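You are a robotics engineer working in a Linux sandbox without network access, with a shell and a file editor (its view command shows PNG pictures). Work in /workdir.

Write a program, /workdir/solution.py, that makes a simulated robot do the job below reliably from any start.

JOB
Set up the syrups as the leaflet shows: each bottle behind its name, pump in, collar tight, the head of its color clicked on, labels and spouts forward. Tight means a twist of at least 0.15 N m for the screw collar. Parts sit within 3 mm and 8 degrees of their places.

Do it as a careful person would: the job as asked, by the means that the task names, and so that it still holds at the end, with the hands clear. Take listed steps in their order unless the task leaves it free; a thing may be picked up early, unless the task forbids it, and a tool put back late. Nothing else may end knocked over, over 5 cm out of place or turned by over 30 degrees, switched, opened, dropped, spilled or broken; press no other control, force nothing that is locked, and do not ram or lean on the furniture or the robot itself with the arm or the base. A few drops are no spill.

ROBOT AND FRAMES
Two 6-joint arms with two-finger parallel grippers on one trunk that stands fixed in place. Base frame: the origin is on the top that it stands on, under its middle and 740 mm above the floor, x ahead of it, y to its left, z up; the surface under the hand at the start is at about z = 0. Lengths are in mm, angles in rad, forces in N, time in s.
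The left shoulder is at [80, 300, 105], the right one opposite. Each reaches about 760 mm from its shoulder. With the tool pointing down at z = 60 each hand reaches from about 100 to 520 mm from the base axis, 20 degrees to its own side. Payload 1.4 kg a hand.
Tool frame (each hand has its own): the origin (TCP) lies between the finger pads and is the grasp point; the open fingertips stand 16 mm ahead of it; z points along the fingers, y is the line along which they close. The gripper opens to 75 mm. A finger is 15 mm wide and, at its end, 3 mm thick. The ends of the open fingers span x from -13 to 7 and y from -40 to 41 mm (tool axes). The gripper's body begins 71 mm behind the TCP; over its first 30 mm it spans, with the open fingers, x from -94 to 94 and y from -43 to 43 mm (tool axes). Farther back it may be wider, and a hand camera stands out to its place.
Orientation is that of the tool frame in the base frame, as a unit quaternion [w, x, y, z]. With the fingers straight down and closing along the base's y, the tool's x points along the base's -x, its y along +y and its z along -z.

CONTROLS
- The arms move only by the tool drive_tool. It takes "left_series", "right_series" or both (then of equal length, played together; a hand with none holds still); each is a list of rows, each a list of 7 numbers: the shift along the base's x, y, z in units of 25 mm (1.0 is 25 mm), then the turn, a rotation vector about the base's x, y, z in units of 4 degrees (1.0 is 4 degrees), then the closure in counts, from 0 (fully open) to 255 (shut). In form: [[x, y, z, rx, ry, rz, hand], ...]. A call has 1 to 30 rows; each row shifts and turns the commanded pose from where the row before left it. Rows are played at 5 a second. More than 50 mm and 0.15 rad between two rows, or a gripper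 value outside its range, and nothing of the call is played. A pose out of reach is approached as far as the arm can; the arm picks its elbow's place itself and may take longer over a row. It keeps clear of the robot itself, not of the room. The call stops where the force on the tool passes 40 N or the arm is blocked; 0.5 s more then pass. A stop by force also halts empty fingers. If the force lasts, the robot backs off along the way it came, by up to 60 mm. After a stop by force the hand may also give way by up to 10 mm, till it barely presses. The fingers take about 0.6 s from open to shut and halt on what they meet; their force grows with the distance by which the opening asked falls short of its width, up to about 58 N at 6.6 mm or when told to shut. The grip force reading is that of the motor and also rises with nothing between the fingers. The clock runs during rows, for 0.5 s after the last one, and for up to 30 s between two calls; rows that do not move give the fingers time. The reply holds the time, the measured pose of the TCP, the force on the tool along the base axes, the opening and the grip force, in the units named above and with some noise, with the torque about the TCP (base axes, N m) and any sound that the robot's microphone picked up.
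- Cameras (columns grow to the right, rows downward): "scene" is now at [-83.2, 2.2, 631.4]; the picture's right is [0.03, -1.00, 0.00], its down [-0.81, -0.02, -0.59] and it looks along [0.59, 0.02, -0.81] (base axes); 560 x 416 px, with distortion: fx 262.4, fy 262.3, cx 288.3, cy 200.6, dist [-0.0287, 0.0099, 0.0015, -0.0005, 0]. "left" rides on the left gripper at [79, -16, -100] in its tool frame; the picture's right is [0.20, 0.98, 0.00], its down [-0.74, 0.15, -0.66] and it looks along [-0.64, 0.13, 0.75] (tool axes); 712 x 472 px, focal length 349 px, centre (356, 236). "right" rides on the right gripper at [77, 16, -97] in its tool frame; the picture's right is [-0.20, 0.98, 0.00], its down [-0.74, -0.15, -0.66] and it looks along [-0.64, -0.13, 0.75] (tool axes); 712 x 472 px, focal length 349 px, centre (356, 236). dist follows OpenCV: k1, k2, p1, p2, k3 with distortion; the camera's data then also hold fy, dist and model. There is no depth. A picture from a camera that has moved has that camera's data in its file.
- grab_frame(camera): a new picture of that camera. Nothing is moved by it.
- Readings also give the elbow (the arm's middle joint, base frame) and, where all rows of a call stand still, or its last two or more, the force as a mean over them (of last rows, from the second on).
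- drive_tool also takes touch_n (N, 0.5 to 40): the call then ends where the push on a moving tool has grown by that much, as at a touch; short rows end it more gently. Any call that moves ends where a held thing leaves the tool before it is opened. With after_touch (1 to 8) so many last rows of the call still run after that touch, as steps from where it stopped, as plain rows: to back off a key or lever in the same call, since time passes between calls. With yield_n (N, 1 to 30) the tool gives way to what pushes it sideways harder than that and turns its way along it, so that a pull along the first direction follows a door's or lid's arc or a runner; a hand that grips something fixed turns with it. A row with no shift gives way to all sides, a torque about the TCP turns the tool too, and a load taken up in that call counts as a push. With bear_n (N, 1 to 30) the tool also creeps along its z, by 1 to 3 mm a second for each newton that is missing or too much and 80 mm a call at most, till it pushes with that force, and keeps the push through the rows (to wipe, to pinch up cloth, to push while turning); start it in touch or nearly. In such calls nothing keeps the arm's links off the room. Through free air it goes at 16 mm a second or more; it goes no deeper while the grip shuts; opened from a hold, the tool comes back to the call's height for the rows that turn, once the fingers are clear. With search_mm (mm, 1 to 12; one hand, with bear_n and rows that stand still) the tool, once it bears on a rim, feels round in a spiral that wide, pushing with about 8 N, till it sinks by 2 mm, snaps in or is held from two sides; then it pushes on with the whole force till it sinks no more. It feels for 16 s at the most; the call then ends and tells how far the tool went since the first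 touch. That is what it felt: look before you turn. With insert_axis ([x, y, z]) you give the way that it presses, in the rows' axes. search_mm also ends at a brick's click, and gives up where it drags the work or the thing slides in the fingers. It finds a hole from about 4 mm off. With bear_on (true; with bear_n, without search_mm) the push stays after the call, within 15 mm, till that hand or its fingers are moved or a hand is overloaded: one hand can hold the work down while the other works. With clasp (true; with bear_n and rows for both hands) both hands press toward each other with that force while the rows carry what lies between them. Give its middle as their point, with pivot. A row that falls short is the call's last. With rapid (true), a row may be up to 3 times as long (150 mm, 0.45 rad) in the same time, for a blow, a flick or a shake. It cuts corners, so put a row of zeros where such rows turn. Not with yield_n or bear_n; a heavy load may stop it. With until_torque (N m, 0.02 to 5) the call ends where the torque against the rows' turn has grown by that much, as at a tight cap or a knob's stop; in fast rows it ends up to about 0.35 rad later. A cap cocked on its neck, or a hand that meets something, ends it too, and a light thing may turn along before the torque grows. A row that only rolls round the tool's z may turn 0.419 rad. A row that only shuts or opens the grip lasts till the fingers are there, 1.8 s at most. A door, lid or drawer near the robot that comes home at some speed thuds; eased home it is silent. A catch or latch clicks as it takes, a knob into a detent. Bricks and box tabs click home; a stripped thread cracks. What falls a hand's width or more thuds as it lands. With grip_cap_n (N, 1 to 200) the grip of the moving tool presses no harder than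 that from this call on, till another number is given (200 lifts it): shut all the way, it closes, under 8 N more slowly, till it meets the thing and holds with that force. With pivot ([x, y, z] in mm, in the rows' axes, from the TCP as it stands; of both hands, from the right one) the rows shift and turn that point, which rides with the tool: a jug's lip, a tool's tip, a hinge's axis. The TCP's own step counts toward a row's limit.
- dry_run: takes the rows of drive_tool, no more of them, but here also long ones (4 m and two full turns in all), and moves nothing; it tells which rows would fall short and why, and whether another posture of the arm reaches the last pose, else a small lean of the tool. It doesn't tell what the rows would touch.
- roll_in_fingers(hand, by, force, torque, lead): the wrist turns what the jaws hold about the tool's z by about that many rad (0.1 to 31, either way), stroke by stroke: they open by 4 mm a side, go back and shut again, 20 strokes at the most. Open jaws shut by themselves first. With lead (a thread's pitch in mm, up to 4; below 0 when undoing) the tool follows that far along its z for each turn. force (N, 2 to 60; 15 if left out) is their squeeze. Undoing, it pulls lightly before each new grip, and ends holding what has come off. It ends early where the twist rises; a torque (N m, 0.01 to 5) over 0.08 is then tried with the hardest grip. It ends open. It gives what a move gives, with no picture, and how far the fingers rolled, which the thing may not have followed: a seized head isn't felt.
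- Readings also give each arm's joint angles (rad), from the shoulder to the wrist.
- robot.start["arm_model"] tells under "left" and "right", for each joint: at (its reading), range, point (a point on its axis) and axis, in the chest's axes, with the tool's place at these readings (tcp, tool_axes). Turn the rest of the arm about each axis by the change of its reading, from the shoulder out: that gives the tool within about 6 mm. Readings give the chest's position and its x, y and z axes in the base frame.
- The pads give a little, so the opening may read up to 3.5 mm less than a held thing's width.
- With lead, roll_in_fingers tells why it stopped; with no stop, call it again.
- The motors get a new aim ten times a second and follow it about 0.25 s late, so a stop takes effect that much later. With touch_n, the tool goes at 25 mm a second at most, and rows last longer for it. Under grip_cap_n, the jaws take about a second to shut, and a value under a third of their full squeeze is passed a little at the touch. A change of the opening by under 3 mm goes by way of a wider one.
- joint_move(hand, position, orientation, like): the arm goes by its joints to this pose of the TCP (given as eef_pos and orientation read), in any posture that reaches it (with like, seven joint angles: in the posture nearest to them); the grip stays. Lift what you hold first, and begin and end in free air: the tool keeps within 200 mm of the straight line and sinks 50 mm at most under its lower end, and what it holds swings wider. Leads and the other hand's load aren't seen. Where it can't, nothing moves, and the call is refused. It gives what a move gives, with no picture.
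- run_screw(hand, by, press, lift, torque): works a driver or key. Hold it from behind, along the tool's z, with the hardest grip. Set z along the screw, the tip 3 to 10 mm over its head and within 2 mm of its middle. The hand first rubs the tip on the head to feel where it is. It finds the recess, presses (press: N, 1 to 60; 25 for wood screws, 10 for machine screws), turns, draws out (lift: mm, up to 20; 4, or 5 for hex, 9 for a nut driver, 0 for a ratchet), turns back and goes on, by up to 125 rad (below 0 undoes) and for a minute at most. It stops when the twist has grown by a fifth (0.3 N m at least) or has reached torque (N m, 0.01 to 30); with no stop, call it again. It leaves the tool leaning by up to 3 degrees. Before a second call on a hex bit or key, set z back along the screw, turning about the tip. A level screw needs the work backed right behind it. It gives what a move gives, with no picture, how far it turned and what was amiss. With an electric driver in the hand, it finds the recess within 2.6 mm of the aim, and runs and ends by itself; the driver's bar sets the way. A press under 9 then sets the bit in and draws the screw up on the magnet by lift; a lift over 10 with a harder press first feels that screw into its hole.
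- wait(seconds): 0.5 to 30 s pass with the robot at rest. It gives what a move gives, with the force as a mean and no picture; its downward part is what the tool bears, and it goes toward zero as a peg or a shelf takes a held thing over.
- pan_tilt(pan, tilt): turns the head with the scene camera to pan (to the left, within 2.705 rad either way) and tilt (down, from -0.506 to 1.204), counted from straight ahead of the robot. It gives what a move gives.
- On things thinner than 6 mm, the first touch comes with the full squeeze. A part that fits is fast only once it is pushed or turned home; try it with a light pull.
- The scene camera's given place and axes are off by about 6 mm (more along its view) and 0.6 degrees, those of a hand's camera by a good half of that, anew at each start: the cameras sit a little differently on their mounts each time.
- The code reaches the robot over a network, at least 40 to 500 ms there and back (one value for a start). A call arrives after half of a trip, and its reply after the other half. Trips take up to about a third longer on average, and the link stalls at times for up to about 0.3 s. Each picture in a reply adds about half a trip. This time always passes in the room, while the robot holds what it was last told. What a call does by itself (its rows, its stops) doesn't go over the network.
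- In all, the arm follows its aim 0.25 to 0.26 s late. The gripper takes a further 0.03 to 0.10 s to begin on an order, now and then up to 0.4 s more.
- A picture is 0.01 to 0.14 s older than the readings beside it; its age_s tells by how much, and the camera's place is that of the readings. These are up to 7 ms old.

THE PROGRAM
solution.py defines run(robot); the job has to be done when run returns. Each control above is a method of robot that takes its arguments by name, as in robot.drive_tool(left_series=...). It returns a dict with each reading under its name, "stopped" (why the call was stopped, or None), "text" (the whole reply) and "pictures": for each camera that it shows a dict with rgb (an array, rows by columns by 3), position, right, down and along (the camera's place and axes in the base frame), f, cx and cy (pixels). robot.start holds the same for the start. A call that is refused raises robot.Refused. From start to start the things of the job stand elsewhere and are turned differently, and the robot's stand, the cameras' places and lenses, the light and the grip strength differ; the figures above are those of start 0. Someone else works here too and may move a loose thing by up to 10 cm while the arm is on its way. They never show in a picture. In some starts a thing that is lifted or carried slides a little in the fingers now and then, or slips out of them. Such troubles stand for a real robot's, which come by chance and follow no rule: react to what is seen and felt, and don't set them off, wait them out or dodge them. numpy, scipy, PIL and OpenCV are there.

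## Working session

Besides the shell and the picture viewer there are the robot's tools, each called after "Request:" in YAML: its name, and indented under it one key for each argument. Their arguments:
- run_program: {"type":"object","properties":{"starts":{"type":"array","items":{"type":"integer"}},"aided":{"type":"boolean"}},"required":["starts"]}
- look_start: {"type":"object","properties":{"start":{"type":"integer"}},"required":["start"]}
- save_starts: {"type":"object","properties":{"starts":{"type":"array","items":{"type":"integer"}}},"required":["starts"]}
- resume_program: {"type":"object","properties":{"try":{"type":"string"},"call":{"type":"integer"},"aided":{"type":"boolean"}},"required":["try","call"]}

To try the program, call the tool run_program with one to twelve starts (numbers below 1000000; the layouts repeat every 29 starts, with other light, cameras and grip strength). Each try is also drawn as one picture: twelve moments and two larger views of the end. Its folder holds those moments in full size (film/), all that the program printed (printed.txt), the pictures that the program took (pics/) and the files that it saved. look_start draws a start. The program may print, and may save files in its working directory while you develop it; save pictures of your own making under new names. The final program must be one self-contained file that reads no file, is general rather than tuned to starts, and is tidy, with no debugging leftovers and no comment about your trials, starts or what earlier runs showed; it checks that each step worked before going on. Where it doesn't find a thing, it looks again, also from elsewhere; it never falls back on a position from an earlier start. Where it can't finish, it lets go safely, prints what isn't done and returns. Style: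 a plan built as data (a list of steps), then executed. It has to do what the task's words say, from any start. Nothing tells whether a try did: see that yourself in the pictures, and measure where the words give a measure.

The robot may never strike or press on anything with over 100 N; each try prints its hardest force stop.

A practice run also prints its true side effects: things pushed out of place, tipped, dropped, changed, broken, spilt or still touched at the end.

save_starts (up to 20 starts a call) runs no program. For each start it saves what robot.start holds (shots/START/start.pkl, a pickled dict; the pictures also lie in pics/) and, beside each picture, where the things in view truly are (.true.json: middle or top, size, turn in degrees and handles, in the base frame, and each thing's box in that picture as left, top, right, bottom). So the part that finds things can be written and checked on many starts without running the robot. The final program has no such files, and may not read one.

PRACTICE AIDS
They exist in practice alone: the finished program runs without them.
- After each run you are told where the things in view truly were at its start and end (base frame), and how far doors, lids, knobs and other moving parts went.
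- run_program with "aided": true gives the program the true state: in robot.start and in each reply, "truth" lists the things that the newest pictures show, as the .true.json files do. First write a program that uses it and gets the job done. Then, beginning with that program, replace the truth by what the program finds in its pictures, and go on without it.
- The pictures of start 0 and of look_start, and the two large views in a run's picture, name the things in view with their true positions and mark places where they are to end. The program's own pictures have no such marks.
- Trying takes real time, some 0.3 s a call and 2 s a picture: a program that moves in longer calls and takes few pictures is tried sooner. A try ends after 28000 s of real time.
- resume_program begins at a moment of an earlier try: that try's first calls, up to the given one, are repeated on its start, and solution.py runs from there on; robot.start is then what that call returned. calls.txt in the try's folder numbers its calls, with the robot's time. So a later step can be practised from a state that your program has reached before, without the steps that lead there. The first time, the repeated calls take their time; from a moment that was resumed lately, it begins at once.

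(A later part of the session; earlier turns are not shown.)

```bash
cd /workdir; cat src/70_handling.py | head -700
```

```text
# --------------------------------------------------------- choosing grasps

@dataclass(frozen=True)
class Grip:
    height: float       # of the TCP over the thing's foot
    width: float        # what the fingers read when they hold it
    tilts: range        # degrees
    depth: float        # how far the thing sinks into or over its host
    touch: float        # the push (N) at which it counts as having landed
    watched: tuple      # the heights over the table that have to be in sight as it goes in


GRIPS = {"bottle": Grip(142, 26.0, range(12, 72, 7), 28, 3.5, (40, 160)),
         "pump": Grip(146, 12.5, range(42, 80, 6), 126, 2.0, (85, 260)),
         "collar": Grip(22, 34.0, range(-9, 50, 8), 51, 2.5, (110, 245)),
         "head": Grip(22, 24.0, range(-9, 50, 8), 12, 2.5, (165, 250))}
HEADINGS = wrap(np.arange(0, 360, 10) * DEG)
FINGER_GAP, APPROACH, HOVER, OVERSHOOT = 23.0, 55.0, 10.0, 14.0
GRIP_FORCE = 45.0
STEM_SLIP = 23.0
# For a toppled thing: the heights over its foot to take it at, the proper one first, and the best tilt against it.
PINCHES = {"pump": ((143, 108, 98, 60), 66 * DEG), "collar": ((10,), 6 * DEG), "head": ((5, 3, 1), 6 * DEG)}
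LOW_TILTS = np.arange(-45, 51, 5) * DEG
FINGERTIP_CORNERS = np.array(FINGER_PIECES[0], float)


def free_height(thing, host):
    """How high over its place a thing is free to move sideways."""
    return HOVER + (GRIPS[thing.kind].depth if host else 12)


def grasp(kind, heading, tilt):
    """A tool pose in a thing's frame that has the thing in the middle of the pads."""
    return tool_pose(GRIPS[kind].height * UP - 3 * np.cos(tilt * DEG) * toward(heading), heading, tilt * DEG)


def visit(tool, rise=0.0):
    """The poses that a hand passes as it comes to a grasp along its fingers and lifts from there."""
    lifts = np.linspace(rise + OVERSHOOT, 0, int(rise / 45) + 2)[:-1] if rise else ()
    return [tool] + [tool.shifted(z * UP) for z in lifts] + [backed(tool, d) for d in (APPROACH, APPROACH / 2)]


def grasp_strains(world, thing, site, lifted=True):
    """How hard it is to take or leave a thing at a site, by arm, tilt and heading."""
    grip = GRIPS[thing.kind]
    solids = world.solids([thing], thing.blocks(site.pose))
    strains = np.full((2, len(grip.tilts), len(HEADINGS)), np.inf)
    for a, arm in enumerate(world.arms):
        space = world.workspace(arm, solids, grip.width + FINGER_GAP)
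        for (t, tilt), (h, heading) in itertools.product(enumerate(grip.tilts), enumerate(HEADINGS)):
            across_spout = abs(np.sin(heading)) * (thing.kind == "head")
            if across_spout < 0.7:
                poses = visit(site.pose @ grasp(thing.kind, heading, tilt), lifted * free_height(thing, site.host))
                strains[a, t, h] = space.strain(poses) + abs(tilt - 15) / 100 + 0.3 * across_spout
        strains[a] += ramp(-arm.side * site.pose.p[1], 0, 300)
    return strains


def tilt_against(hold):
    """How far the fingers lean from a thing's axis, given the tool's pose in the thing's frame."""
    return np.arctan2(-hold.R[2, 0], -hold.R[2, 2])


def best_pinch(world, thing, pose):
    """The cost of the best way to take a thing that lies toppled in a pose, and its arm and hold."""
    (heights, best_tilt), options = PINCHES[thing.kind], []
    across = pose.R[:, 0] if thing.kind == "head" else np.cross(pose.R[:, 2], UP)
    headings = bearing(across) + vec(-90, 90) * DEG if norm(across) > 0.5 else HEADINGS[::2]
    for arm in world.arms:
        space = world.workspace(arm, world.solids([thing], thing.blocks(pose)), GRIPS[thing.kind].width + FINGER_GAP)
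        for height, heading, tilt in itertools.product(heights, headings, LOW_TILTS):
            tool = tool_pose(pose(height * UP), heading, tilt) @ Pose(vec(1, 0, -6))
            tool = backed(tool, max(3.5 - tool(FINGERTIP_CORNERS)[:, 2].min(), 0) / np.cos(tilt))
            hold = pose.inverse() @ tool
            cost = abs(wrap(tilt_against(hold) - best_tilt)) / (12 * DEG) + (heights[0] - height) / 4
            options.append((cost + space.strain(visit(tool, free_height(thing, None))), arm, hold))
    return min(options, key=lambda option: option[0])


def best_release(world, arm, thing):
    """The tool pose for leaving a held thing on free table: a pump flat, anything else as upright as can be.

    What may not come to stand is left so that a next grasp does better."""
    space = world.workspace(arm, world.solids([thing]), GRIPS[thing.kind].width + FINGER_GAP, thing.blocks(thing.local))
    lowest, against = np.vstack([space.load[:, :3], FINGERTIP_CORNERS]), tilt_against(thing.local.inverse())
    flat = against - np.sign(against) * LYING * DEG
    ideal = flat if thing.kind == "pump" else against

    def landing(point, heading, tilt):
        tool = tool_pose(point, heading, tilt)
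        return tool.shifted((3 - tool(lowest)[:, 2].min()) * UP)

    best, least, count = None, np.inf, 0
    for spot, heading in itertools.product(free_spots(world, thing)[:80:2], HEADINGS[::3]):
        for tilt in sorted([ideal, *LOW_TILTS], key=lambda tilt: abs(tilt - ideal))[:8]:
            tool = landing(spot.pose.p, heading, tilt)
            cost = abs(tilt - ideal) / (8 * DEG) + space.strain([tool, tool.shifted(30 * UP), backed(tool, APPROACH)])
            if cost < least and thing.kind in PINCHES and abs(tilt - against) > 22 * DEG:
                lying = landing(spot.pose.p, heading, flat) @ thing.local
                cost, count = cost + min(best_pinch(world, thing, lying)[0], 20), count + 1
            if cost < least:
                best, least = tool, cost
            if cost < np.inf:
                break
        if count == 60:
            break
    return best


def turn_cost(kind, angle):
    """What it costs to leave a thing turned by an angle from how it should stand."""
    off = abs(wrap(angle))
    return np.where(off < 0.01, 0, {"head": np.inf, "bottle": 0.5 + 0.3 * off}.get(kind, 0))


def best_transfer(kind, takes, leaves):
    """The cost of the best grasp that suits two sites, and its arm, tilt and heading."""
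    costs = takes[..., None] + leaves[..., None, :] + turn_cost(kind, HEADINGS - HEADINGS[:, None])
    a, t, h, _ = np.unravel_index(costs.argmin(), costs.shape)
    return costs.min(), a, grasp(kind, HEADINGS[h], GRIPS[kind].tilts[t])


def free_spots(world, thing):
    """Roomy sites on the table, those first that are near the thing and easy to reach."""
    grid = np.mgrid[130:470:40, -480:481:40, 0:1].reshape(3, -1).T.astype(float)
    solids = world.solids([thing])
    room = np.minimum(solids.distance(grid + (0, 0, 10)), solids.distance(grid + (-25, 0, 10)))
    reach = np.min([abs(norm((grid - arm.model.base)[:, :2]) - 330) for arm in world.arms], 0)
    cost = 0.25 * norm(grid - thing.pose.p) + reach - 2 * np.minimum(room, 70)
    return [Site(None, standing(*grid[k])) for k in np.argsort(cost) if room[k] > 45]


def stopover(world, thing, takes, leaves, suits=lambda site: True):
    """A spot on the table from which a thing can be taken to its site, and the grasp to get it there."""
    options = []
    for spot in itertools.islice(filter(suits, free_spots(world, thing)), 30):
        there = grasp_strains(world, thing, spot)
        cost, a, hold = best_transfer(thing.kind, takes, there)
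        cost += best_transfer(thing.kind, there, leaves)[0]
        if cost < np.inf:
            options.append((cost, world.arms[a], hold, spot))
            if len(options) == 3:
                break
    if not options:
        raise Failure(f"no grasp takes the {thing} to its place")
    return min(options, key=lambda option: option[0])[1:]


def suited_site(world, arm, thing, site, any_yaw=False):
    """The site, turned as is best for the thing as the hand now holds it; or None."""
    space, options = world.workspace(arm, world.solids([thing]), GRIPS[thing.kind].width + FINGER_GAP), []
    for angle in HEADINGS:
        turned = site.turned(angle)
        cost = 0.1 * abs(angle) if any_yaw else turn_cost(thing.kind, angle)
        if cost < np.inf:
            tool = turned.pose @ thing.local.inverse()
            options.append((cost + space.strain(visit(tool, free_height(thing, site.host)), -2, DEG), turned))
    cost, best = min(options, key=lambda option: option[0])
    return best if cost < np.inf else None


# ------------------------------------------------------- taking and leaving

def holds(arm, thing):
    return abs(arm.opening - GRIPS[thing.kind].width) < 5.5


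def confirm(world, thing, views):
    """A thing's pose as some fresh views show it. Fails if anything has been moved."""
    if any([world.take_stock(view) for view in views]):
        raise Failure("things have been moved")
    base = thing.host if thing.host and thing.kind != "bottle" else thing
    group, before = world.with_riders(base), base.pose
    seen = world.sighted(group, views)
    if seen is None or norm(seen.p - before.p) > 10:
        raise Missing(base)
    pose = seen @ before.inverse() @ thing.pose
    if base.kind == "collar" and (end_for_end := right_way_round(seen, before, views)) is not seen:
        base.pose = end_for_end
        raise Failure("the collar lies the other way round")
    if base.host is None and not base.toppled:
        base.pose = standing(*seen.p[:2], 0, seen.yaw)
    return pose


def come_near(world, arm, tool, opening, rise=0.0):
    world.make_room(arm, visit(tool, rise))
    arm.open(opening)
    world.travel(arm, backed(tool, APPROACH))


def close_on(world, arm, thing, hold, rise=0.0):
    """Shut the fingers on a thing, looking before each move. Gives its pose in the tool frame."""
    grip = GRIPS[thing.kind]
    come_near(world, arm, thing.pose @ hold, grip.width + FINGER_GAP, rise)
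    for tolerance in (1.5, 1.0):
        seen = confirm(world, thing, [world.look(arm)])
        arm.settle(seen @ hold, tolerance, step=12)
    held = arm.pose.inverse() @ seen
    arm.shut(GRIP_FORCE)
    if not holds(arm, thing):
        let_go(arm, grip.width)
        raise Missing(thing)
    return held.shifted(held(grip.height * UP) * (0, -1, 0))


def allow_for_slip(arm, thing):
    """A pump that slips may be caught again by its thin stem. It then hangs lower, so lift it."""
    if thing.kind == "pump" and arm.opening < 9.5 and norm(thing.local(GRIPS["pump"].height * UP)) < 12:
        thing.pose = thing.pose.shifted(-STEM_SLIP * UP)
        arm.shift(STEM_SLIP * UP, 12)


def take(world, arm, thing, hold):
    rise = free_height(thing, thing.host)
    thing.site, thing.balked = Site(arm, close_on(world, arm, thing, hold, rise)), False
    arm.model.load = 0.3 * (thing.kind == "bottle")
    arm.shift((rise + OVERSHOOT) * UP, 12)
    allow_for_slip(arm, thing)


def let_go(arm, width):
    arm.open(width + FINGER_GAP)
    arm.line(backed(arm.aim, APPROACH), 12)


def measure_hold(world, arm, thing, views):
    """Find how the thing now sits in the fingers, where it may have slid or swung."""
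    frame = standing(*arm.pose.p, bearing(arm.pose.R[:, 1]) - np.pi / 2)
    solids, inner, fits = world.solids([thing]), frame.inverse() @ thing.pose, []
    long = GRIPS[thing.kind].height > 100
    for slide, swing in itertools.product((0, -6, 5), (0, 3, -3, 7, -7, 12, -12) if long else (0, 10, -10)):
        guess = frame @ Pose(slide * UP, rot_y(swing * DEG)) @ inner
        spread = (2.5, 1.2, 2.5, 0.7, 2.0, 5 * thing.has_corners)
        fit = fit_shape(thing.shape, guess, spread, views, (8, 5, 3, 2), solids.hide, frame)
        fits.append((fit.worth * (1 - 0.005 * abs(slide) - 0.005 * abs(swing)), fit.pose))
    pose = max(fits, key=lambda entry: entry[0])[1]
    if presence(thing.shape, pose, views, solids)[0] > 0.2:
        thing.pose = pose


def measure_site(world, site, views):
    """The site's pose in the same views as the held thing, so that their errors cancel."""
    parts = [world.part_of(site.host, kind) for kind in ("collar", "pump")]
    group = [part for part in parts + [site.host] if part][:2]
    if site.host.kind != "bottle":
        group = world.with_riders(site.host)
    seen = world.sighted(group, views, (2.5, 2.5, 1.5, 0.2, 0.2, 1), (7, 5, 3, 2))
    if seen is None and site.host.kind == "bottle":
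        raise Missing(group[0])
    if seen is None:
        if world.review():
            raise Failure("things have been moved")
        return site.pose
    return standing(*(seen @ group[0].pose.inverse() @ site.pose).p, site.pose.yaw)


def line_up(world, arm, thing, site):
    """Bring the held thing straight over its site by both hands' cameras. Gives the pose to lower it to."""
    goal, rise = site.pose, free_height(thing, site.host)
    for extra in (10, 0, 0, 0):
        allow_for_slip(arm, thing)
        arm.settle(goal.shifted((rise + extra) * UP) @ thing.local.inverse(), 1.5 + extra / 4, thing.local.p,
                   height_tolerance=4)
        views = [world.look(each) for each in world.arms]
        if any([world.take_stock(view) for view in views]):
            raise Failure("things have been moved")
        measure_hold(world, arm, thing, views)
        if site.host:
            goal = measure_site(world, site, views)
        if not extra and norm((goal.p - thing.pose.p)[:2]) < 3 and thing.pose.lean < 3 * DEG:
            break
    arm.settle(goal.shifted(rise * UP) @ thing.local.inverse(), 1.0, thing.local.p, height_tolerance=4)
    return goal


def steer(arm, tool, step):
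    """Make one step, and take back part of any drift off the tool pose's upright line."""
    arm.play([arm.aim.nudged(step + arm.pose.gap_to(tool) * (0.6, 0.6, 0, 0.5, 0.5, 0.5))])


def lower(arm, thing, goal):
    """Lower the held thing until it lands. Gives how high over the goal that was."""
    tool, lags, shaken = goal @ thing.local.inverse(), [], 0
    while True:
        height = thing.pose.p[2] - goal.p[2]
        lags.append(arm.pose.p[2] - arm.aim.p[2])
        pressed = lags[-1] - np.percentile(lags, 35)
        if height < -8 or len(lags) > 70:
            return height
        if pressed < max(3.5, -GRIPS[thing.kind].touch * arm.give()[2]):
            steer(arm, tool, vec(0, 0, -7 if 58 < height < 118 else -3.5 if height > 5 else -2, 0, 0, 0))
        elif height < 3 + 4 * (thing.kind == "head") or shaken == 2:
            return height
        else:
            shaken += 1
            aim = arm.aim
            arm.play([aim.shifted(2 * shaken * toward(a)) for a in np.arange(9) * np.pi / 4] + [aim] * 2)


def press_home(arm, tool, snaps):
    """Press ever harder, straight down, until one more snap has been heard."""
    for _ in range(14):
        if arm.link.snaps > snaps:
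            break
        steer(arm, tool, 1.5 * arm.give())
    return arm.link.snaps > snaps


def column_marks(point, low, high, radius=16):
    return np.array([point * (1, 1, 0) + z * UP + radius * toward(a)
                     for z in np.linspace(low, high, 6) for a in np.arange(4) * np.pi / 2])


def put(world, arm, thing, site):
    """Take the held thing to a site, set it there under the other hand's eye, and let go."""
    grip, rise, helper = GRIPS[thing.kind], free_height(thing, site.host), world.other(arm)
    tool = site.pose @ thing.local.inverse()
    in_rack = site.host and site.host.kind != "stand"
    top = site.pose.p[2] + rise
    marks = column_marks(site.pose.p, *(grip.watched if in_rack else (top - 20, top + 0.7 * grip.height)))
    sideways = [bearing(side * tool.R[:, 1]) for side in (1, -1)]
    subjects = [thing] + (world.with_riders(site.host) if in_rack and thing.kind != "bottle" else [site.host])
    swept = np.vstack([arm.spheres(pose) for pose in visit(tool, rise)])
    crossing = arm.side * (arm.pose.p - site.pose.p)[1] < -CROSSING
    posted = not crossing and world.aim_camera(helper, marks, subjects, sideways, swept)
    if world.take_stock(world.look(helper)) if posted else world.review():
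        raise Failure("things have been moved")
    post = helper.aimed
    world.travel(arm, tool.shifted((rise + OVERSHOOT) * UP))
    if not posted or helper.aimed is not post:
        if not world.aim_camera(helper, marks, subjects, sideways, swept):
            world.make_room(arm, visit(tool, rise))
    for count in range(3):
        goal, snaps = line_up(world, arm, thing, site), arm.link.snaps
        height = lower(arm, thing, goal)
        if in_rack and thing.kind == "head":
            seated = height < 8.5 and press_home(arm, goal @ thing.local.inverse(), snaps)
        else:
            seated = -7 < height < (4 if site.host else 4 + 8 * count)
        if seated:
            break
        arm.line(arm.pose, 4)
        arm.line(goal.shifted(rise * UP) @ thing.local.inverse(), 8)
    else:
        thing.balked = True
        raise Failure(f"the {thing} did not go into its place")
    arm.line(arm.pose.shifted(-UP), 4)
    thing.hand_to(site.host)
    thing.pose, arm.model.load = standing(*site.pose.p, thing.pose.yaw), 0.0
    let_go(arm, grip.width)


def lay_down(world, arm):
    """Lower what a hand holds onto free table, by touch alone, and let go of it."""
    thing = world.part_of(arm)
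    tool = best_release(world, arm, thing)
    if tool is None:
        raise Failure(f"there is no place to leave the {thing}")
    world.make_room(arm, visit(tool))
    world.travel(arm, tool.shifted(30 * UP))
    arm.settle(tool.shifted(14 * UP), 2.0)
    lower(arm, thing, tool @ thing.local)
    arm.line(arm.pose.shifted(UP), 4)
    thing.hand_to(None)
    arm.model.load = 0.0
    let_go(arm, GRIPS[thing.kind].width)


def set_aside(world, arm):
    """Leave what a hand holds in a safe place: a pump in the stand, anything else on the table."""
    thing = world.part_of(arm)
    sites = free_spots(world, thing)[:40]
    if thing.kind == "pump":
        sites = [site for site in world.seats_for(thing) if site.host.kind == "stand"]
    for site in sites:
        site = suited_site(world, arm, thing, site, any_yaw=True)
        if site:
            return put(world, arm, thing, site)
    lay_down(world, arm)
    world.hunt(thing)


def empty_hands(world):
    for arm in world.arms:
        if world.part_of(arm):
            set_aside(world, arm)


def move_away(world, thing, suits):
    takes = grasp_strains(world, thing, thing.site)
    arm, hold, spot = stopover(world, thing, takes, np.zeros(takes.shape), suits)
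    take(world, arm, thing, hold)
    put(world, arm, thing, suited_site(world, arm, thing, spot) or suited_site(world, arm, thing, spot, True) or spot)


def loose_parts(world):
    return [thing for thing in world.every("collar") + world.every("head") if not (thing.host or thing.toppled)]


def pick_up(world, thing):
    """Get a toppled thing back on its foot, in as many grasps as that takes; a pump stays in the hand."""
    def distance(place):
        return Solids(thing.blocks()).distance([place.pose(10 * UP)])[0]

    for _ in range(6):
        if not thing.toppled:
            return
        empty_hands(world)
        cost, arm, hold = best_pinch(world, thing, thing.pose)
        neighbours = [part for part in loose_parts(world) if distance(part) < 70]
        if cost < np.inf:
            take(world, arm, thing, hold)
            if thing.kind != "pump" or hold.p[2] < PUMP_FLANGE or not 0 < tilt_against(hold) < 83 * DEG:
                lay_down(world, arm)
                world.hunt(thing)
        elif neighbours:
            move_away(world, min(neighbours, key=distance), lambda site: distance(site) > 110)
        else:
            break
    raise Failure(f"the toppled {thing} cannot be set upright")


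def bring(world, things, site):
    """Bring the handiest of some like things to a site, by way of the table if one grasp won't do."""
    for _ in range(4):
        for held in things:
            suited = held.host in world.arms and not held.balked and suited_site(world, held.host, held, site)
            if suited:
                return put(world, held.host, held, suited)
        empty_hands(world)
        world.review()
        upright = [thing for thing in things if not thing.toppled]
        if not upright:
            pick_up(world, things[0])
            continue
        if things[0].kind == "head" and things[0].moved:
            world.find_front(things[0], world.look_round(things[0]))
        leaves = grasp_strains(world, things[0], site)
        options = []
        for thing in upright:
            takes = grasp_strains(world, thing, thing.site)
            options.append((*best_transfer(thing.kind, takes, leaves), thing, takes))
        cost, a, hold, thing, takes = min(options, key=lambda option: (option[0], option[4].min()))
        if cost < np.inf:
            take(world, world.arms[a], thing, hold)
        elif thing.kind == "pump" or takes.min() + leaves.min() == np.inf:
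            break
        else:
            arm, hold, spot = stopover(world, thing, takes, leaves)
            take(world, arm, thing, hold)
            put(world, arm, thing, suited_site(world, arm, thing, spot) or spot)
    raise Failure(f"no hand can bring the {things[0]} to its place")


# ----------------------------------------------------------------- turning

FREE_THREAD, WHOLE_THREAD = 660 * DEG, 1250 * DEG     # a collar turns at least and at most so far
SPIN_GRIP, TWIST_GRIP, TIGHT_TWIST = 22.0, 35.0, 0.28
HOLD_OPENING, HOLD_APPROACH, TWIST_OPENING = 68.0, 42.0, 49.0
TWIST_DEPTH = 3.5       # how much deeper than for lifting a collar is gripped, as it will sink


def steps_for(angle):
    return int(np.sign(angle) * min(np.ceil(abs(angle) / (10 * DEG)), 14))


def best_sweep(strains, steps, worth, wanted=1):
    """In strains by (..., heading): the cheapest run of headings, each step of it being worth something.

    Gives its cost, the index of its first heading, and its signed number of steps."""
    worst, best = strains, (np.inf, None, 0)
    for count in range(1, abs(steps) + 1):
        signed = count * np.sign(steps)
        worst = np.maximum(worst, np.roll(strains, -signed, -1))
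        cost = worst.min() - worth * count + 3 * max(wanted - count, 0)
        if cost < best[0]:
            best = cost, np.unravel_index(worst.argmin(), worst.shape), signed
    return best


def swing(arm, goal, axis, opening=None, **options):
    """Turn the hand about an upright line to a goal, after setting its fingers to an opening."""
    aim = arm.aim
    angle = wrap(bearing(goal.R[:, 1]) - bearing(aim.R[:, 1]))
    rest = aim.gap_to(goal.swung(-angle, axis))
    rows = paced([aim.nudged(t * rest).swung(t * angle, axis) for t in np.linspace(0, 1, 21)], 12)
    pause = 2 * (opening is not None and arm.set_opening(opening))
    arm.play([aim] * pause + rows + rows[-1:], **options)


def turn(world, thing, angle):
    """Turn a thing where it stands, as far toward an angle as one grasp allows. Gives how far."""
    strains = grasp_strains(world, thing, thing.site, lifted=False)
    cost, index, steps = best_sweep(strains, steps_for(angle), 0.25)
    if cost == np.inf:
        raise Failure(f"no hand can turn the {thing}")
    arm, grip = world.arms[index[0]], GRIPS[thing.kind]
    close_on(world, arm, thing, grasp(thing.kind, HEADINGS[index[2]], grip.tilts[index[1]]))
    start, axis = arm.pose, thing.pose.p
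    angle = np.clip(angle, -abs(steps) * 10 * DEG, abs(steps) * 10 * DEG)
    world.make_room(arm, [pose for t in (0.3, 0.6, 1) for pose in visit(start.swung(t * angle, axis))], 15)
    swing(arm, arm.aim.swung(angle, axis), axis)
    arm.settle(start.swung(angle, axis), 2.0, tries=2)
    let_go(arm, grip.width)
    return angle


def plan_twist(world, part, steps, without=()):
    """How one hand can hold a bottle while the other turns a part on it, by so many steps of ten degrees.

    Gives the turning arm, its first grasp, the angle of a stroke, and the other hand's pose; or None."""
    bottle = part.host
    tilts, solids, front = GRIPS[part.kind].tilts, world.solids(without), bottle.host.pose.yaw
    site = Site(bottle, standing(0, 0, COLLAR_LOOSE - TWIST_DEPTH)) if part.kind == "collar" else part.site
    strains = grasp_strains(world, part, site, lifted=False)
    best, least = None, np.inf
    for a, arm in enumerate(world.arms):
        holder = world.other(arm)
        space = world.workspace(holder, solids, HOLD_OPENING)
        grasps = {(t, h): site.pose @ grasp(part.kind, HEADINGS[h], tilts[t])
                  for t, h in np.argwhere(strains[a] < np.inf)}
        bodies = {index: np.vstack([arm.spheres(pose, TWIST_OPENING) for pose in visit(tool)[:2]])
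                  for index, tool in grasps.items()}
        for heading, tilt, height in itertools.product(range(-96, 97, 8), (76, 83, 90, 95), (86, 101, 111)):
            hold = tool_pose(bottle.pose(height * UP), front + heading * DEG, tilt * DEG)
            hold = backed(hold, 2)
            strain = space.strain([hold, backed(hold, HOLD_APPROACH), backed(hold, HOLD_APPROACH / 2)])
            if strain == np.inf:
                continue
            spheres, beside = holder.spheres(hold, 54), strains[a].copy()
            for index, body in bodies.items():
                gap = arm_gaps(body, spheres).min()
                beside[index] += 4 * np.exp(-gap / 6) if gap > 9 else np.inf
            cost, index, stroke = best_sweep(beside, steps, 0.2, 3)
            if cost + strain < least:
                best, least = (arm, grasps[index], stroke * 10 * DEG, hold), cost + strain
    return best


def twist_on_bottle(world, bottle, plan, work):
    """Hold a bottle with one hand while the other does some work from its first grasp."""
    arm, first, stroke, hold = plan
    holder, planned = world.other(arm), bottle.pose.p
    world.make_room(holder, [hold])
    holder.open(HOLD_OPENING)
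    world.travel(holder, backed(hold, HOLD_APPROACH))
    holder.settle(hold.shifted(confirm(world, bottle, [world.look(holder)]).p - planned), 1.2, step=10)
    if abs(holder.shut(GRIP_FORCE) - 2 * BOTTLE_RADIUS) > 6:
        raise Missing(bottle)
    arm.open(TWIST_OPENING)
    world.travel(arm, backed(first, APPROACH), False)
    seen = world.sighted(world.with_riders(bottle), [world.look(each) for each in world.arms]) or bottle.pose
    first = first.shifted(np.clip(seen.p - planned, -6, 6) * (1, 1, 0))
    arm.settle(first, 1.5, step=12)
    work(arm, first, stroke)
    arm.line(backed(arm.aim, APPROACH), 12)
    world.make_room(holder, [backed(hold, HOLD_APPROACH)], 10)
    holder.open(HOLD_OPENING)
    holder.line(backed(holder.aim, HOLD_APPROACH), 12)


def swivel(head, angle, arm, first, stroke):
    """Turn a head on its stem, as far toward an angle as one stroke goes."""
    angle, axis = np.clip(angle, -abs(stroke), abs(stroke)), head.pose.p
    arm.shut(SPIN_GRIP)
    if not holds(arm, head):
        raise Missing(head)
    swing(arm, arm.aim.swung(angle, axis), axis)
    arm.settle(first.swung(angle, axis), 3.0, tries=1)
    arm.open(TWIST_OPENING)
    head.pose = head.pose.swung(angle, axis)


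def screw_down(collar, arm, first, stroke):
    """Spin a collar down in whole strokes, then in short steps until it takes a firm twist from two grips."""
    axis, lead, idle = collar.pose.p, arm.aim.p - arm.pose.p, []

    def twist(angle, force):
        swing(arm, first.swung(angle, axis).shifted(lead / 2), axis, 0, grip_cap_n=force)
        if not holds(arm, collar):
            raise Missing(collar)
        idle.append(arm.read("ft_torque")[2])
        return idle[-1] - np.clip(np.median(idle), 0.05, 0.2) > TIGHT_TWIST

    firm = False
    while collar.screwed < WHOLE_THREAD:
        was_firm, angle = firm, 0.0
        steps = [stroke] if collar.screwed - stroke < FREE_THREAD and not firm else (
            [-5 * DEG] * 5 if firm else [stroke / round(stroke / (-11 * DEG))] * round(stroke / (-11 * DEG)))
        for step in steps:
            angle, collar.screwed = angle + step, collar.screwed - step
            firm = twist(angle, SPIN_GRIP if step == stroke else TWIST_GRIP)
            if firm:
                break
        swing(arm, first.shifted(lead), axis, TWIST_OPENING)
        if firm and was_firm:
            return
        miss = first.p - arm.pose.p
        lead = np.clip(lead + 0.5 * miss, -6, 6)
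        if norm(miss) > 3.5:
            arm.line(first.shifted(lead))
    collar.screwed = FREE_THREAD
    raise Failure("the collar turns without getting tight")
```

```bash
cd /workdir; cat src/80_job.py | head -600
```

```text
# ----------------------------------------------------------------- the job

ROUGHLY, CLOSELY, WELL_ENOUGH = 12 * DEG, 3 * DEG, 5 * DEG     # how far a front may be off
TRIES = 5


def racked(world, flavour, *parts):
    """The bottle of a flavour, provided that it stands in its cup and has the parts named."""
    bottle = world.the("bottle", flavour)
    if bottle.host is not world.the("rack"):
        raise Failure(f"the {bottle} is not in its cup")
    for kind in parts:
        if not world.part_of(bottle, kind):
            raise Failure(f"the {bottle} has no {kind}")
    return bottle


def read_front(world, thing, bottle, low, high):
    """Look at a bottle between two heights, from ever other sides, until a thing's front is plain.

    Gives how far that is from facing forward, and the views."""
    empty_hands(world)
    views, front, expected = [], bottle.host.pose.yaw, thing.pose.yaw
    marks = column_marks(bottle.pose.p, low, high, BOTTLE_RADIUS)
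    for count, angle in enumerate((38, 60, 15)):
        for arm in world.arms:
            if count:
                world.park(world.other(arm))
            if world.aim_camera(arm, marks, world.with_riders(bottle), [front - arm.side * angle * DEG]):
                views.append(world.look(arm))
        confirm(world, bottle, views[-2:])
        doubt, off = world.find_front(thing, views), wrap(thing.pose.yaw - front)
        surprising = not count and abs(wrap(thing.pose.yaw - expected)) > 30 * DEG
        if doubt < 6 * DEG + 0.4 * abs(off) and not surprising:
            return off, views
    raise Failure(f"the front of the {thing} does not show")


def height_over_seat(world, part, views):
    """How much higher on its bottle a part shows than it should."""
    bottle = part.host
    seen = world.sighted([part], views, (2, 2, 4, 0, 0, 4))
    if seen is None:
        raise Missing(part)
    below = world.part_of(bottle, "collar") if part.kind == "head" else bottle
    base = world.sighted([below], views, (2, 2, 1.5, 0, 0, 0)) or below.pose
    return (seen.p - part.pose.p)[2] - (base.p - below.pose.p)[2]


def add_part(world, bottle, kind, flavour=""):
    if not world.part_of(bottle, kind):
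        loose = [thing for thing in world.every(kind)
                 if thing.flavour == flavour and thing.host not in world.every("bottle")]
        if not loose:
            raise Failure(f"no {kind} was found for the {bottle}")
        bring(world, loose, seat_site(bottle, kind))
        height_over_seat(world, world.part_of(bottle, kind), [world.look(arm) for arm in world.arms])


def free_cornered_parts(world):
    """Move into the open what would be hard to get at once the rack is full."""
    rack, later = world.the("rack"), copy(world)
    later.things = [thing for thing in world.things if thing.kind not in ("bottle", "pump")]
    later.fixed = world.fixed + [block.placed(cup_site(rack, slot).pose) for slot in range(4)
                                 for block in BLOCKS["bottle"] + [drum(COLLAR_RADIUS, 0, HEAD_SEAT)]]

    def grasps(thing, site):
        return np.isfinite(grasp_strains(later, thing, site)).sum()

    empty_hands(world)
    for thing in loose_parts(world):
        if grasps(thing, thing.site) < 4:
            move_away(world, thing, lambda site: norm(site.pose.p - rack.pose.p) > 260 and grasps(thing, site) > 40)


def stand_bottle(world, flavour):
    bottle, rack = world.the("bottle", flavour), world.the("rack")
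    cup = cup_site(rack, rack.names.index(flavour))
    if bottle.host is not rack or norm(bottle.pose.p - cup.pose.p) > 20:
        bring(world, [bottle], cup)
    confirm(world, bottle, [world.look(arm) for arm in world.arms])


def turn_bottle(world, bottle, angle):
    turned = turn(world, world.part_of(bottle, "collar") or bottle, angle)
    bottle.pose = bottle.pose.swung(turned, bottle.pose.p)


def face_label(world, flavour, limit):
    bottle = racked(world, flavour)
    for count in range(6):
        off, _ = read_front(world, bottle, bottle, 60, 110)
        if abs(off) < max(limit, WELL_ENOUGH * (count > 2)):
            return
        turn_bottle(world, bottle, -off)
    raise Failure("the label does not come to face forward")


def insert_pump(world, flavour):
    add_part(world, racked(world, flavour), "pump")


def slip_on_collar(world, flavour):
    add_part(world, racked(world, flavour, "pump"), "collar")


def room_to_twist(world, bottle, collar):
    """Move the small parts away that keep a hand from holding the bottle well. Gives the plan for the twist."""
    for count in range(5):
        plan = plan_twist(world, collar, -12)
        if plan and (plan[2] < -25 * DEG or count > 2):
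            return plan
        loose = loose_parts(world)
        ideal = plan_twist(world, collar, -12, loose)
        if ideal is None:
            break
        if plan and plan[2] <= ideal[2]:
            return plan
        swept = np.vstack([world.other(ideal[0]).spheres(pose) for pose in visit(ideal[3])])

        def distance(place):
            return sphere_distance(place.pose([(0, 0, 15), (-30, 0, 15)]), swept).min()

        move_away(world, min(loose, key=distance), lambda site: distance(site) > 110)
    raise Failure(f"the hands cannot both get at the {bottle}")


def tighten_collar(world, flavour):
    bottle = racked(world, flavour, "collar")
    collar = world.part_of(bottle, "collar")
    empty_hands(world)
    world.review()
    twist_on_bottle(world, bottle, room_to_twist(world, bottle, collar), partial(screw_down, collar))
    collar.local, bottle.sealed = standing(0, 0, COLLAR_TIGHT), True
    if height_over_seat(world, collar, [world.look(each) for each in world.arms]) > 3:
        raise Failure("the collar stopped short of its seat")


def click_on_head(world, flavour):
    bottle = racked(world, flavour, "collar")
    if not bottle.sealed:
        raise Failure(f"the collar of the {bottle} is not tight")
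    add_part(world, bottle, "head", flavour)


def press_again(world, head):
    strains = grasp_strains(world, head, head.site, lifted=False)
    cost, a, hold = best_transfer("head", strains, strains)
    if cost == np.inf:
        raise Failure(f"no hand can press the {head} down")
    arm = world.arms[a]
    close_on(world, arm, head, hold)
    press_home(arm, arm.pose, arm.link.snaps)
    arm.line(arm.pose, 4)
    let_go(arm, GRIPS["head"].width)


def face_spout(world, flavour):
    """Bring the spout in line with the label, and both to the front."""
    bottle = racked(world, flavour, "collar", "head")
    head = world.part_of(bottle, "head")
    for _ in range(6):
        label, _ = read_front(world, bottle, bottle, 60, 110)
        spout, views = read_front(world, head, bottle, 165, 235)
        apart = wrap(label - spout)
        if height_over_seat(world, head, views) > 2.5:
            press_again(world, head)
        elif max(abs(label), abs(spout)) < WELL_ENOUGH:
            return
        elif abs(apart) < 1.4 * WELL_ENOUGH:
            turn_bottle(world, bottle, apart / 2 - label)
        elif plan := plan_twist(world, head, steps_for(apart)):
            twist_on_bottle(world, bottle, plan, partial(swivel, head, apart))
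        else:
            head.pose = head.pose.swung(turn(world, head, apart / 2 - label), head.pose.p)
    raise Failure("the head does not come to sit right")


@dataclass
class Step:
    stage: int          # the steps of one stage may be taken in any order
    text: str
    action: callable
    tries: int = 0
    needed: bool = True


STAGES = (("stand the {} bottle behind its name", stand_bottle),
          ("turn the {} label forward", partial(face_label, limit=ROUGHLY)),
          ("put a pump into the {} bottle", insert_pump),
          ("slip a collar over the {} pump", slip_on_collar),
          ("screw the {} collar tight", tighten_collar),
          ("bring the {} label back to the front", partial(face_label, limit=CLOSELY)),
          ("click the {} head on", click_on_head),
          ("see that the {} spout and label face forward", face_spout))


def make_plan():
    return [Step(0, "move cornered parts into the open", free_cornered_parts, needed=False)] + [
        Step(stage, text.format(flavour), partial(action, flavour=flavour))
        for stage, (text, action) in enumerate(STAGES, 1) for flavour in reversed(FLAVOURS)]


def draw_back(world, arm):
    """Take a hand off what it may touch: upward if it holds something, else back along its fingers."""
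    space, held = world.space(arm), world.part_of(arm)
    way, options = UP if held else -arm.pose.R[:, 2], []
    for distance in range(0, 160 if held else 70, 10):
        pose = arm.pose.shifted(distance * way)
        options.append((space.strain([pose], -99, 0) + 0.005 * distance, pose))
        if options[-1][0] > (np.inf if held else 2 * options[0][0] + 1):
            break
    best = min(options, key=lambda option: option[0])
    if best is not options[0]:
        arm.line(best[1], 10)


def recover(world, trouble):
    """After a failed step: open the empty hands, draw both back, and find what has gone missing."""
    missing = [trouble.thing] if isinstance(trouble, Missing) else []
    world.link.call("wait", seconds=1.0)
    for arm in world.arms:
        held = world.part_of(arm)
        if held and arm.opening < 3:
            held.hand_to(None)
            held.pose = standing(*held.pose.p, held.pose.yaw)
            missing.append(held)
        if not world.part_of(arm):
            arm.model.load = 0.0
            if arm.closure == 255:
                arm.open(np.clip(arm.opening + 18, 45, FULL_OPENING))
    for arm in sorted(world.arms, key=lambda arm: -arm.pose.p[2]):
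        attempt(draw_back, world, arm)
    for thing in missing:
        world.hunt(thing)


def execute(world, plan):
    """Take the steps in turn, a failed one again later in its stage. Gives those left undone."""
    undone = []
    while plan:
        step = plan.pop(0)
        step.tries += 1
        trouble = attempt(step.action, world)
        if trouble is None:
            print(f"Done: {step.text}.")
            continue
        print(f"Could not {step.text}: {trouble}.")
        mishap = attempt(recover, world, trouble)
        if mishap:
            print(f"Could not recover: {mishap}.")
        if step.tries == TRIES:
            undone.append(step)
        else:
            holding = any(world.part_of(arm) for arm in world.arms)
            plan.insert(0 if holding else sum(later.stage == step.stage for later in plan), step)
    return undone


def clear_hands(world):
    for arm in sorted(world.arms, key=lambda arm: world.part_of(arm) is None):
        for way_out in (set_aside, lay_down):
            trouble = world.part_of(arm) and attempt(way_out, world, arm)
            if trouble:
                attempt(recover, world, trouble)
        attempt(world.park, arm)


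def run(robot):
    world, plan = World(robot), make_plan()
    trouble = attempt(world.survey)
    if trouble:
        print(f"Could not survey the table: {trouble}.")
    undone = [step for step in (plan if trouble else execute(world, plan)) if step.needed]
    clear_hands(world)
    for step in undone:
        print(f"Not done: {step.text}.")
    if not undone:
        print("All four syrups are set up.")
```

```bash
cd /workdir; cat src/55_things.py | head -300
```

```text
# ------------------------------------------------------------------ things

LEAFLET_LEAN = np.arctan2(LEAFLET_DEPTH, LEAFLET_HEIGHT)
BLOCKS = {
    "bottle": [drum(BOTTLE_RADIUS, 0, 120), drum(21, 120, 133), drum(NECK_RADIUS, 133, BOTTLE_HEIGHT)],
    "pump": [drum(3, 0, 78), drum(9, 78, PUMP_FLANGE), drum(13, PUMP_FLANGE, PUMP_FLANGE + 2),
             drum(7, PUMP_FLANGE, PUMP_BOSS), drum(4, PUMP_BOSS, PUMP_LENGTH)],
    "collar": [drum(COLLAR_RADIUS, 0, COLLAR_HEIGHT)],
    "head": [drum(HEAD_RADIUS, 0, HEAD_HEIGHT), box((-SPOUT_LENGTH, -10), (-3.5, 3.5), (15, 22)),
             box((-SPOUT_LENGTH, -33), (-3.5, 3.5), (11, 15))],
    "rack": [box((BOARD_FRONT, BOARD_BACK), (-BOARD_HALF, BOARD_HALF), (0, BOARD_TOP)),
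             Block(Pose(vec(-42, 0, 23), rot_y(45 * DEG)), vec(4, 158, 14))]
    + [drum(CUP_RADIUS + 1, BOARD_TOP, CUP_RIM, *cup_offset(slot)[:2]) for slot in range(4)],
    "stand": [box((-TRAY_HALF, TRAY_HALF), (-STAND_HALF, STAND_HALF), (0, 5)),
              box((-SHELF_HALF, SHELF_HALF), (-STAND_HALF, STAND_HALF), (STAND_TOP - 5, STAND_TOP))]
    + [box((-SHELF_HALF, SHELF_HALF), (y - 3, y + 3), (0, STAND_TOP)) for y in (-107.5, 107.5)],
    "leaflet": [Block(Pose(vec(LEAFLET_DEPTH / 2 + 5, 0, LEAFLET_HEIGHT / 2), rot_y(LEAFLET_LEAN)),
                      vec(8, LEAFLET_HALF, np.hypot(LEAFLET_DEPTH, LEAFLET_HEIGHT) / 2)),
                box((0, 195), (-LEAFLET_HALF, LEAFLET_HALF), (0, 5))],
}
LYING = 85.3    # the lean of a pump or a head on its side, in degrees
TOPPLED = {"pump": [leaning(100, 11, LYING)], "collar": [leaning(10, COLLAR_RADIUS, 90)],
           "head": [leaning(12, 12, 180), leaning(12, 11.6, LYING, 103), leaning(12, 11.6, LYING, -103)]}


@dataclass(frozen=True)
class Site:
    """A place for a thing: in a host's frame or, without a host, on the table."""
    host: object
    local: Pose

    @property
    def pose(self):
        return self.host.pose @ self.local if self.host else self.local

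    def turned(self, angle):
        return Site(self.host, self.local.swung(angle, self.local.p))


def cup_site(rack, slot):
    return Site(rack, Pose(cup_offset(slot) + CUP_FLOOR * UP))


def hole_site(stand, hole):
    return Site(stand, standing(0, (1.5 - hole) * PUMP_SPACING, STAND_TOP - PUMP_FLANGE))


def seat_site(bottle, kind):
    """Where a part goes on a bottle in the rack, facing forward."""
    height = {"pump": PUMP_SEAT, "collar": COLLAR_LOOSE, "head": HEAD_SEAT}[kind]
    return Site(bottle, standing(0, 0, height, -bottle.local.yaw))


class Thing:
    """A thing on the table, or in a host that takes it along: another thing or a hand."""

    def __init__(self, kind, shape, flavour=""):
        self.kind, self.shape, self.flavour = kind, shape, flavour
        self.has_corners = kind not in ("bottle", "pump", "collar")
        self.host, self.local = None, standing(0, 0)
        self.moved = False      # whether someone has moved it since its front was seen
        self.names = ()         # of a rack: the flavours on its tags
        self.sealed = False     # of a bottle: whether its collar is tight
        self.screwed = 0.0      # of a collar: how far it has been turned
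        self.balked = False     # of a held thing: whether it would not go into its place as it is held

    def __str__(self):
        return f"{self.flavour} {self.kind}".strip()

    @property
    def site(self):
        return Site(self.host, self.local)

    @site.setter
    def site(self, site):
        self.host, self.local = site.host, site.local

    @property
    def pose(self):
        return self.site.pose

    @pose.setter
    def pose(self, pose):
        self.local = self.host.pose.inverse() @ pose if self.host else pose

    @property
    def toppled(self):
        return self.host is None and self.pose.lean > 45 * DEG

    def hand_to(self, host):
        pose = self.pose
        self.host = host
        self.pose = pose

    def rides_on(self, host):
        return self.host is host or isinstance(self.host, Thing) and self.host.rides_on(host)

    def blocks(self, pose=None):
        pose = pose or self.pose
        return [block.placed(pose) for block in BLOCKS[self.kind]]


# ----------------------------------------------------------------- finding

TABLE_LOW, TABLE_HIGH = vec(70, -630), vec(700, 630)
SURE = 0.33     # the share of a shape's edges that has to show


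def region_round(thing, within):
    return (thing.pose.p[:2] - within, thing.pose.p[:2] + within) if within else (TABLE_LOW, TABLE_HIGH)


def outline_of(thing):
    """A thing's shape; of a bottle or a head, just the part that looks the same from all sides."""
    plain = {"bottle": sleeve_shape, "head": head_body_shape}
    return plain[thing.kind](thing.flavour) if thing.kind in plain else thing.shape


def nearest_views(views, shape, pose, count):
    """The views that show most of a shape, and from closest."""
    def worth(view):
        points = drawn_edges(view, shape, pose)[0]
        return view.shows(view.project(points)).mean() / norm(points.mean(0) - view.camera.p)

    worths = np.array([worth(view) for view in views])
    return [views[k] for k in np.argsort(-worths)[:count] if worths[k] > 0]


def presence(shape, pose, views, solids):
    """How well a shape's edges show at a pose (0 to 1), and how much of it the views hold in all."""
    total = np.sum([edge_evidence(v, shape, pose, 2.5, solids.hide) for v in views] + [[[0], [0]]], 0)
    return total[0, 0] / (total[1, 0] + 0.15), total[1, 0]


def likeness(shape, pose, views, solids):
    """The share of a shape's outline in sight that has the right colour inside, whatever lies behind it."""
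    values = []
    for view in views:
        points, pixels, across, looks = drawn_edges(view, shape, pose)
        inner = pixels - across * np.maximum(2.5 * view.focal[0] / norm(points - view.camera.p), 2.0)[:, None]
        seen = view.shows(inner) & ~solids.hide(view, points)
        for look in set(looks[seen]) - {"any", "ridge"}:
            values += list(view.sample(look.split()[0], inner[seen & (looks == look)]))
    return sum(values) / (len(values) + 3)


def best_along(shape, pose, views, solids, low, high):
    """A long shape fits in part at many places along its length. Gives the one where it fits best."""
    shifts = np.outer(np.clip(np.arange(-300, 301, 3), low[1] - pose.p[1], high[1] - pose.p[1]), pose.R[:, 1])
    met, seen = np.sum([edge_evidence(view, shape, pose, 3, solids.hide, shifts) for view in views], 0)
    return pose.shifted(shifts[(met - 0.3 * seen).argmax()])


def search(shape, views, solids, yaws=(0.0,), step=6.0, low=TABLE_LOW, high=TABLE_HIGH, rise=0.0):
    """Where a shape stands on the table: (presence, pose) of each likely place, the best first.

    rise: how far the table's height may be off."""
    side = 18
    shifts = step * (np.mgrid[:side, :side, :1].reshape(3, -1).T - (side / 2, side / 2, 0))
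    tiles = [np.arange(a, b, side * step) + side * step / 2 for a, b in zip(low, high)]
    guesses = []
    for x, y in itertools.product(*tiles):
        places = vec(x, y, 0) + shifts
        free = (solids.distance(places + 12 * UP) > 8) & (places[:, :2] <= high).all(1)
        worths = np.array([v.shows(v.project(places + 30 * UP)).mean() / norm(v.camera.p - (x, y, 0))
                           for v in views])
        near = [views[k] for k in np.argsort(-worths)[:6] if worths[k] > 0]
        for yaw in yaws if near else ():
            met, seen = np.sum([edge_evidence(v, shape, standing(x, y, 0, yaw), 0.7 * step, solids.hide, shifts, True)
                                for v in near], 0)
            scores = free * met / (seen + 0.4)
            guesses += [(scores[k], standing(*places[k], yaw)) for k in np.argsort(-scores)[:12]]
    tried, found = [], []

    def examine(guess):
        tried.append(guess)
        near = nearest_views(views, shape, guess, 6)
        if near:
            spread = (step, step, rise, 0, 0, 4 * (len(yaws) > 1))
            pose = fit_shape(shape, guess, spread, near, hidden=solids.hide).pose
            found.append((presence(shape, pose, near, solids)[0], pose))

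    for score, guess in sorted(guesses, key=lambda entry: -entry[0]):
        if score > 0.2 and len(tried) < 10 and all(norm(guess.p - other.p) > 3 * step for other in tried):
            examine(guess)
    found.sort(key=lambda entry: -entry[0])
    for _, pose in found[:2 * (len(yaws) > 1)]:
        examine(best_along(shape, pose, views, solids, low, high))
    found.sort(key=lambda entry: -entry[0])
    return [(score, pose) for k, (score, pose) in enumerate(found)
            if all(norm((pose.p - other.p)[:2]) > 22 for _, other in found[:k])]


def centred_views(thing, views, solids):
    """Copies of the views that show a thing, their cameras moved so that it shows just where it is taken to be."""
    shape, centred = outline_of(thing), []
    for view in nearest_views(views, shape, thing.pose, 6):
        seen = fit_shape(shape, thing.pose, (3, 3, 3, 0, 0, 0), [view], hidden=solids.hide).pose
        if presence(shape, seen, [view], solids)[0] > 0.25:
            centred.append(copy(view))
            centred[-1].camera = view.camera.shifted(thing.pose.p - seen.p)
    return centred


def spout_yaw(head, views, solids):
    """A head's yaw from where its spout stands out from its body, and the doubt left."""
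    yaws, spout = head.pose.yaw + np.arange(0, 360, 4) * DEG, spout_shape(head.flavour)
    body = Solids(head.blocks()[:1])

    def unclear(view, points):
        eye = SimpleNamespace(camera=view.camera, arms=view.arms[:0])
        return solids.hide(view, points) | body.hide(eye, 2 * points - view.camera.p)

    met, seen = np.sum([[edge_evidence(view, spout, standing(*head.pose.p, yaw), 2.5, unclear) for yaw in yaws]
                        for view in views], 0)[..., 0].T
    scores = met - 0.25 * seen
    guess = standing(*head.pose.p, yaws[scores.argmax()])
    yaw = fit_shape(head.shape, guess, (0.5, 0.5, 0.5, 0, 0, 5), views, (5, 3, 2), solids.hide).pose.yaw
    return yaw, abs(wrap(yaws[scores >= scores.max() - 0.05] - yaw)).max()


def label_yaw(bottle, views, solids):
    """A bottle's yaw from where its sleeve shows and where the label covers it, and the doubt left."""
    angles = np.arange(360) * DEG
    around = np.array([toward(a) for a in angles])
    votes = np.zeros(360)
    for view in views:
        rings = bottle.pose(np.outer((91, 78, 64, 52), UP))[:, None] + BOTTLE_RADIUS * around
        pixels = view.project(rings)
        sleeve = view.sample(bottle.flavour, pixels)
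        seen = view.shows(pixels) & ~solids.hide(view, rings.reshape(-1, 3)).reshape(4, -1)
        to_eye = view.camera.p - rings[2]
        weight = ramp((unit(to_eye) * around).sum(1), 0.2, 0.7) * (200 / norm(to_eye)) ** 2
        votes += weight * seen[0] * (seen[1:] * (sleeve[0] * (1 - sleeve[1:]) - sleeve[1:])).mean(0)
    covered = abs(wrap(angles[:, None] + np.pi - angles)) < LABEL_HALF
    scores = covered @ votes
    likely = angles[scores >= scores.max() - max(0.8 * abs(votes).max(), 1e-6)]
    yaw = np.angle(np.exp(1j * likely).sum())
    return yaw, abs(wrap(likely - yaw)).max()


def right_way_round(pose, expected, views):
    """A pose in which a collar shows, end for end if need be: its top has a small hole, its foot a wide one."""
    middles = 0.75 * np.mgrid[-2:3, -2:3, :1].reshape(3, -1, 1).T
    around = np.array([[toward(a)] for a in np.arange(0, 360, 10) * DEG])

    def ring(view, height, radius):
        inner, outer = (view.sample("smooth", view.project(pose(middles + height * UP + r * around)))
                        for r in (radius - 1.2, radius + 1.2))
        return np.percentile(norm(inner - outer) / (norm(outer) + 10), 30, axis=0).max()

    votes = 0.08 * pose.R[:, 2] @ expected.R[:, 2]
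    for view in views:
        end = unit(view.camera.p - pose(10 * UP)) @ pose.R[:, 2]
        if view.tool and 0.25 < abs(end) < 0.93:
            height = COLLAR_HEIGHT * (end > 0)
            votes += np.sign(end) * (ring(view, height, 7.2) - ring(view, height, 14.2))
    return pose if votes >= 0 else pose @ leaning(10, 10, 180)


def tag_names(rack, views):
    """The flavours on the rack's tags, from left to right."""
    x, z = np.mean([TAG_FOOT, TAG_TOP], 0)
    spots = rack([[cup_offset(slot) + (x + d, y, z + d) for y in range(-30, 31, 10) for d in (-6, 6)]
                  for slot in range(4)])
    seen = {name: sum((v.sample(name, v.project(spots)) * v.shows(v.project(spots))).sum(1) for v in views)
            for name in FLAVOURS}
    return max(itertools.permutations(FLAVOURS),
               key=lambda names: sum(seen[name][slot] for slot, name in enumerate(names)))


def whole_rack(pose, views, solids):
    """The rack's pose, moved by whole cups to where most of it shows with four different tags."""
    def shown(pose):
        return np.prod(presence(rack_shape(tag_names(pose, views)), pose, views, solids))

    return max((pose @ standing(0, cups * CUP_SPACING) for cups in range(-3, 4)), key=shown)
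```

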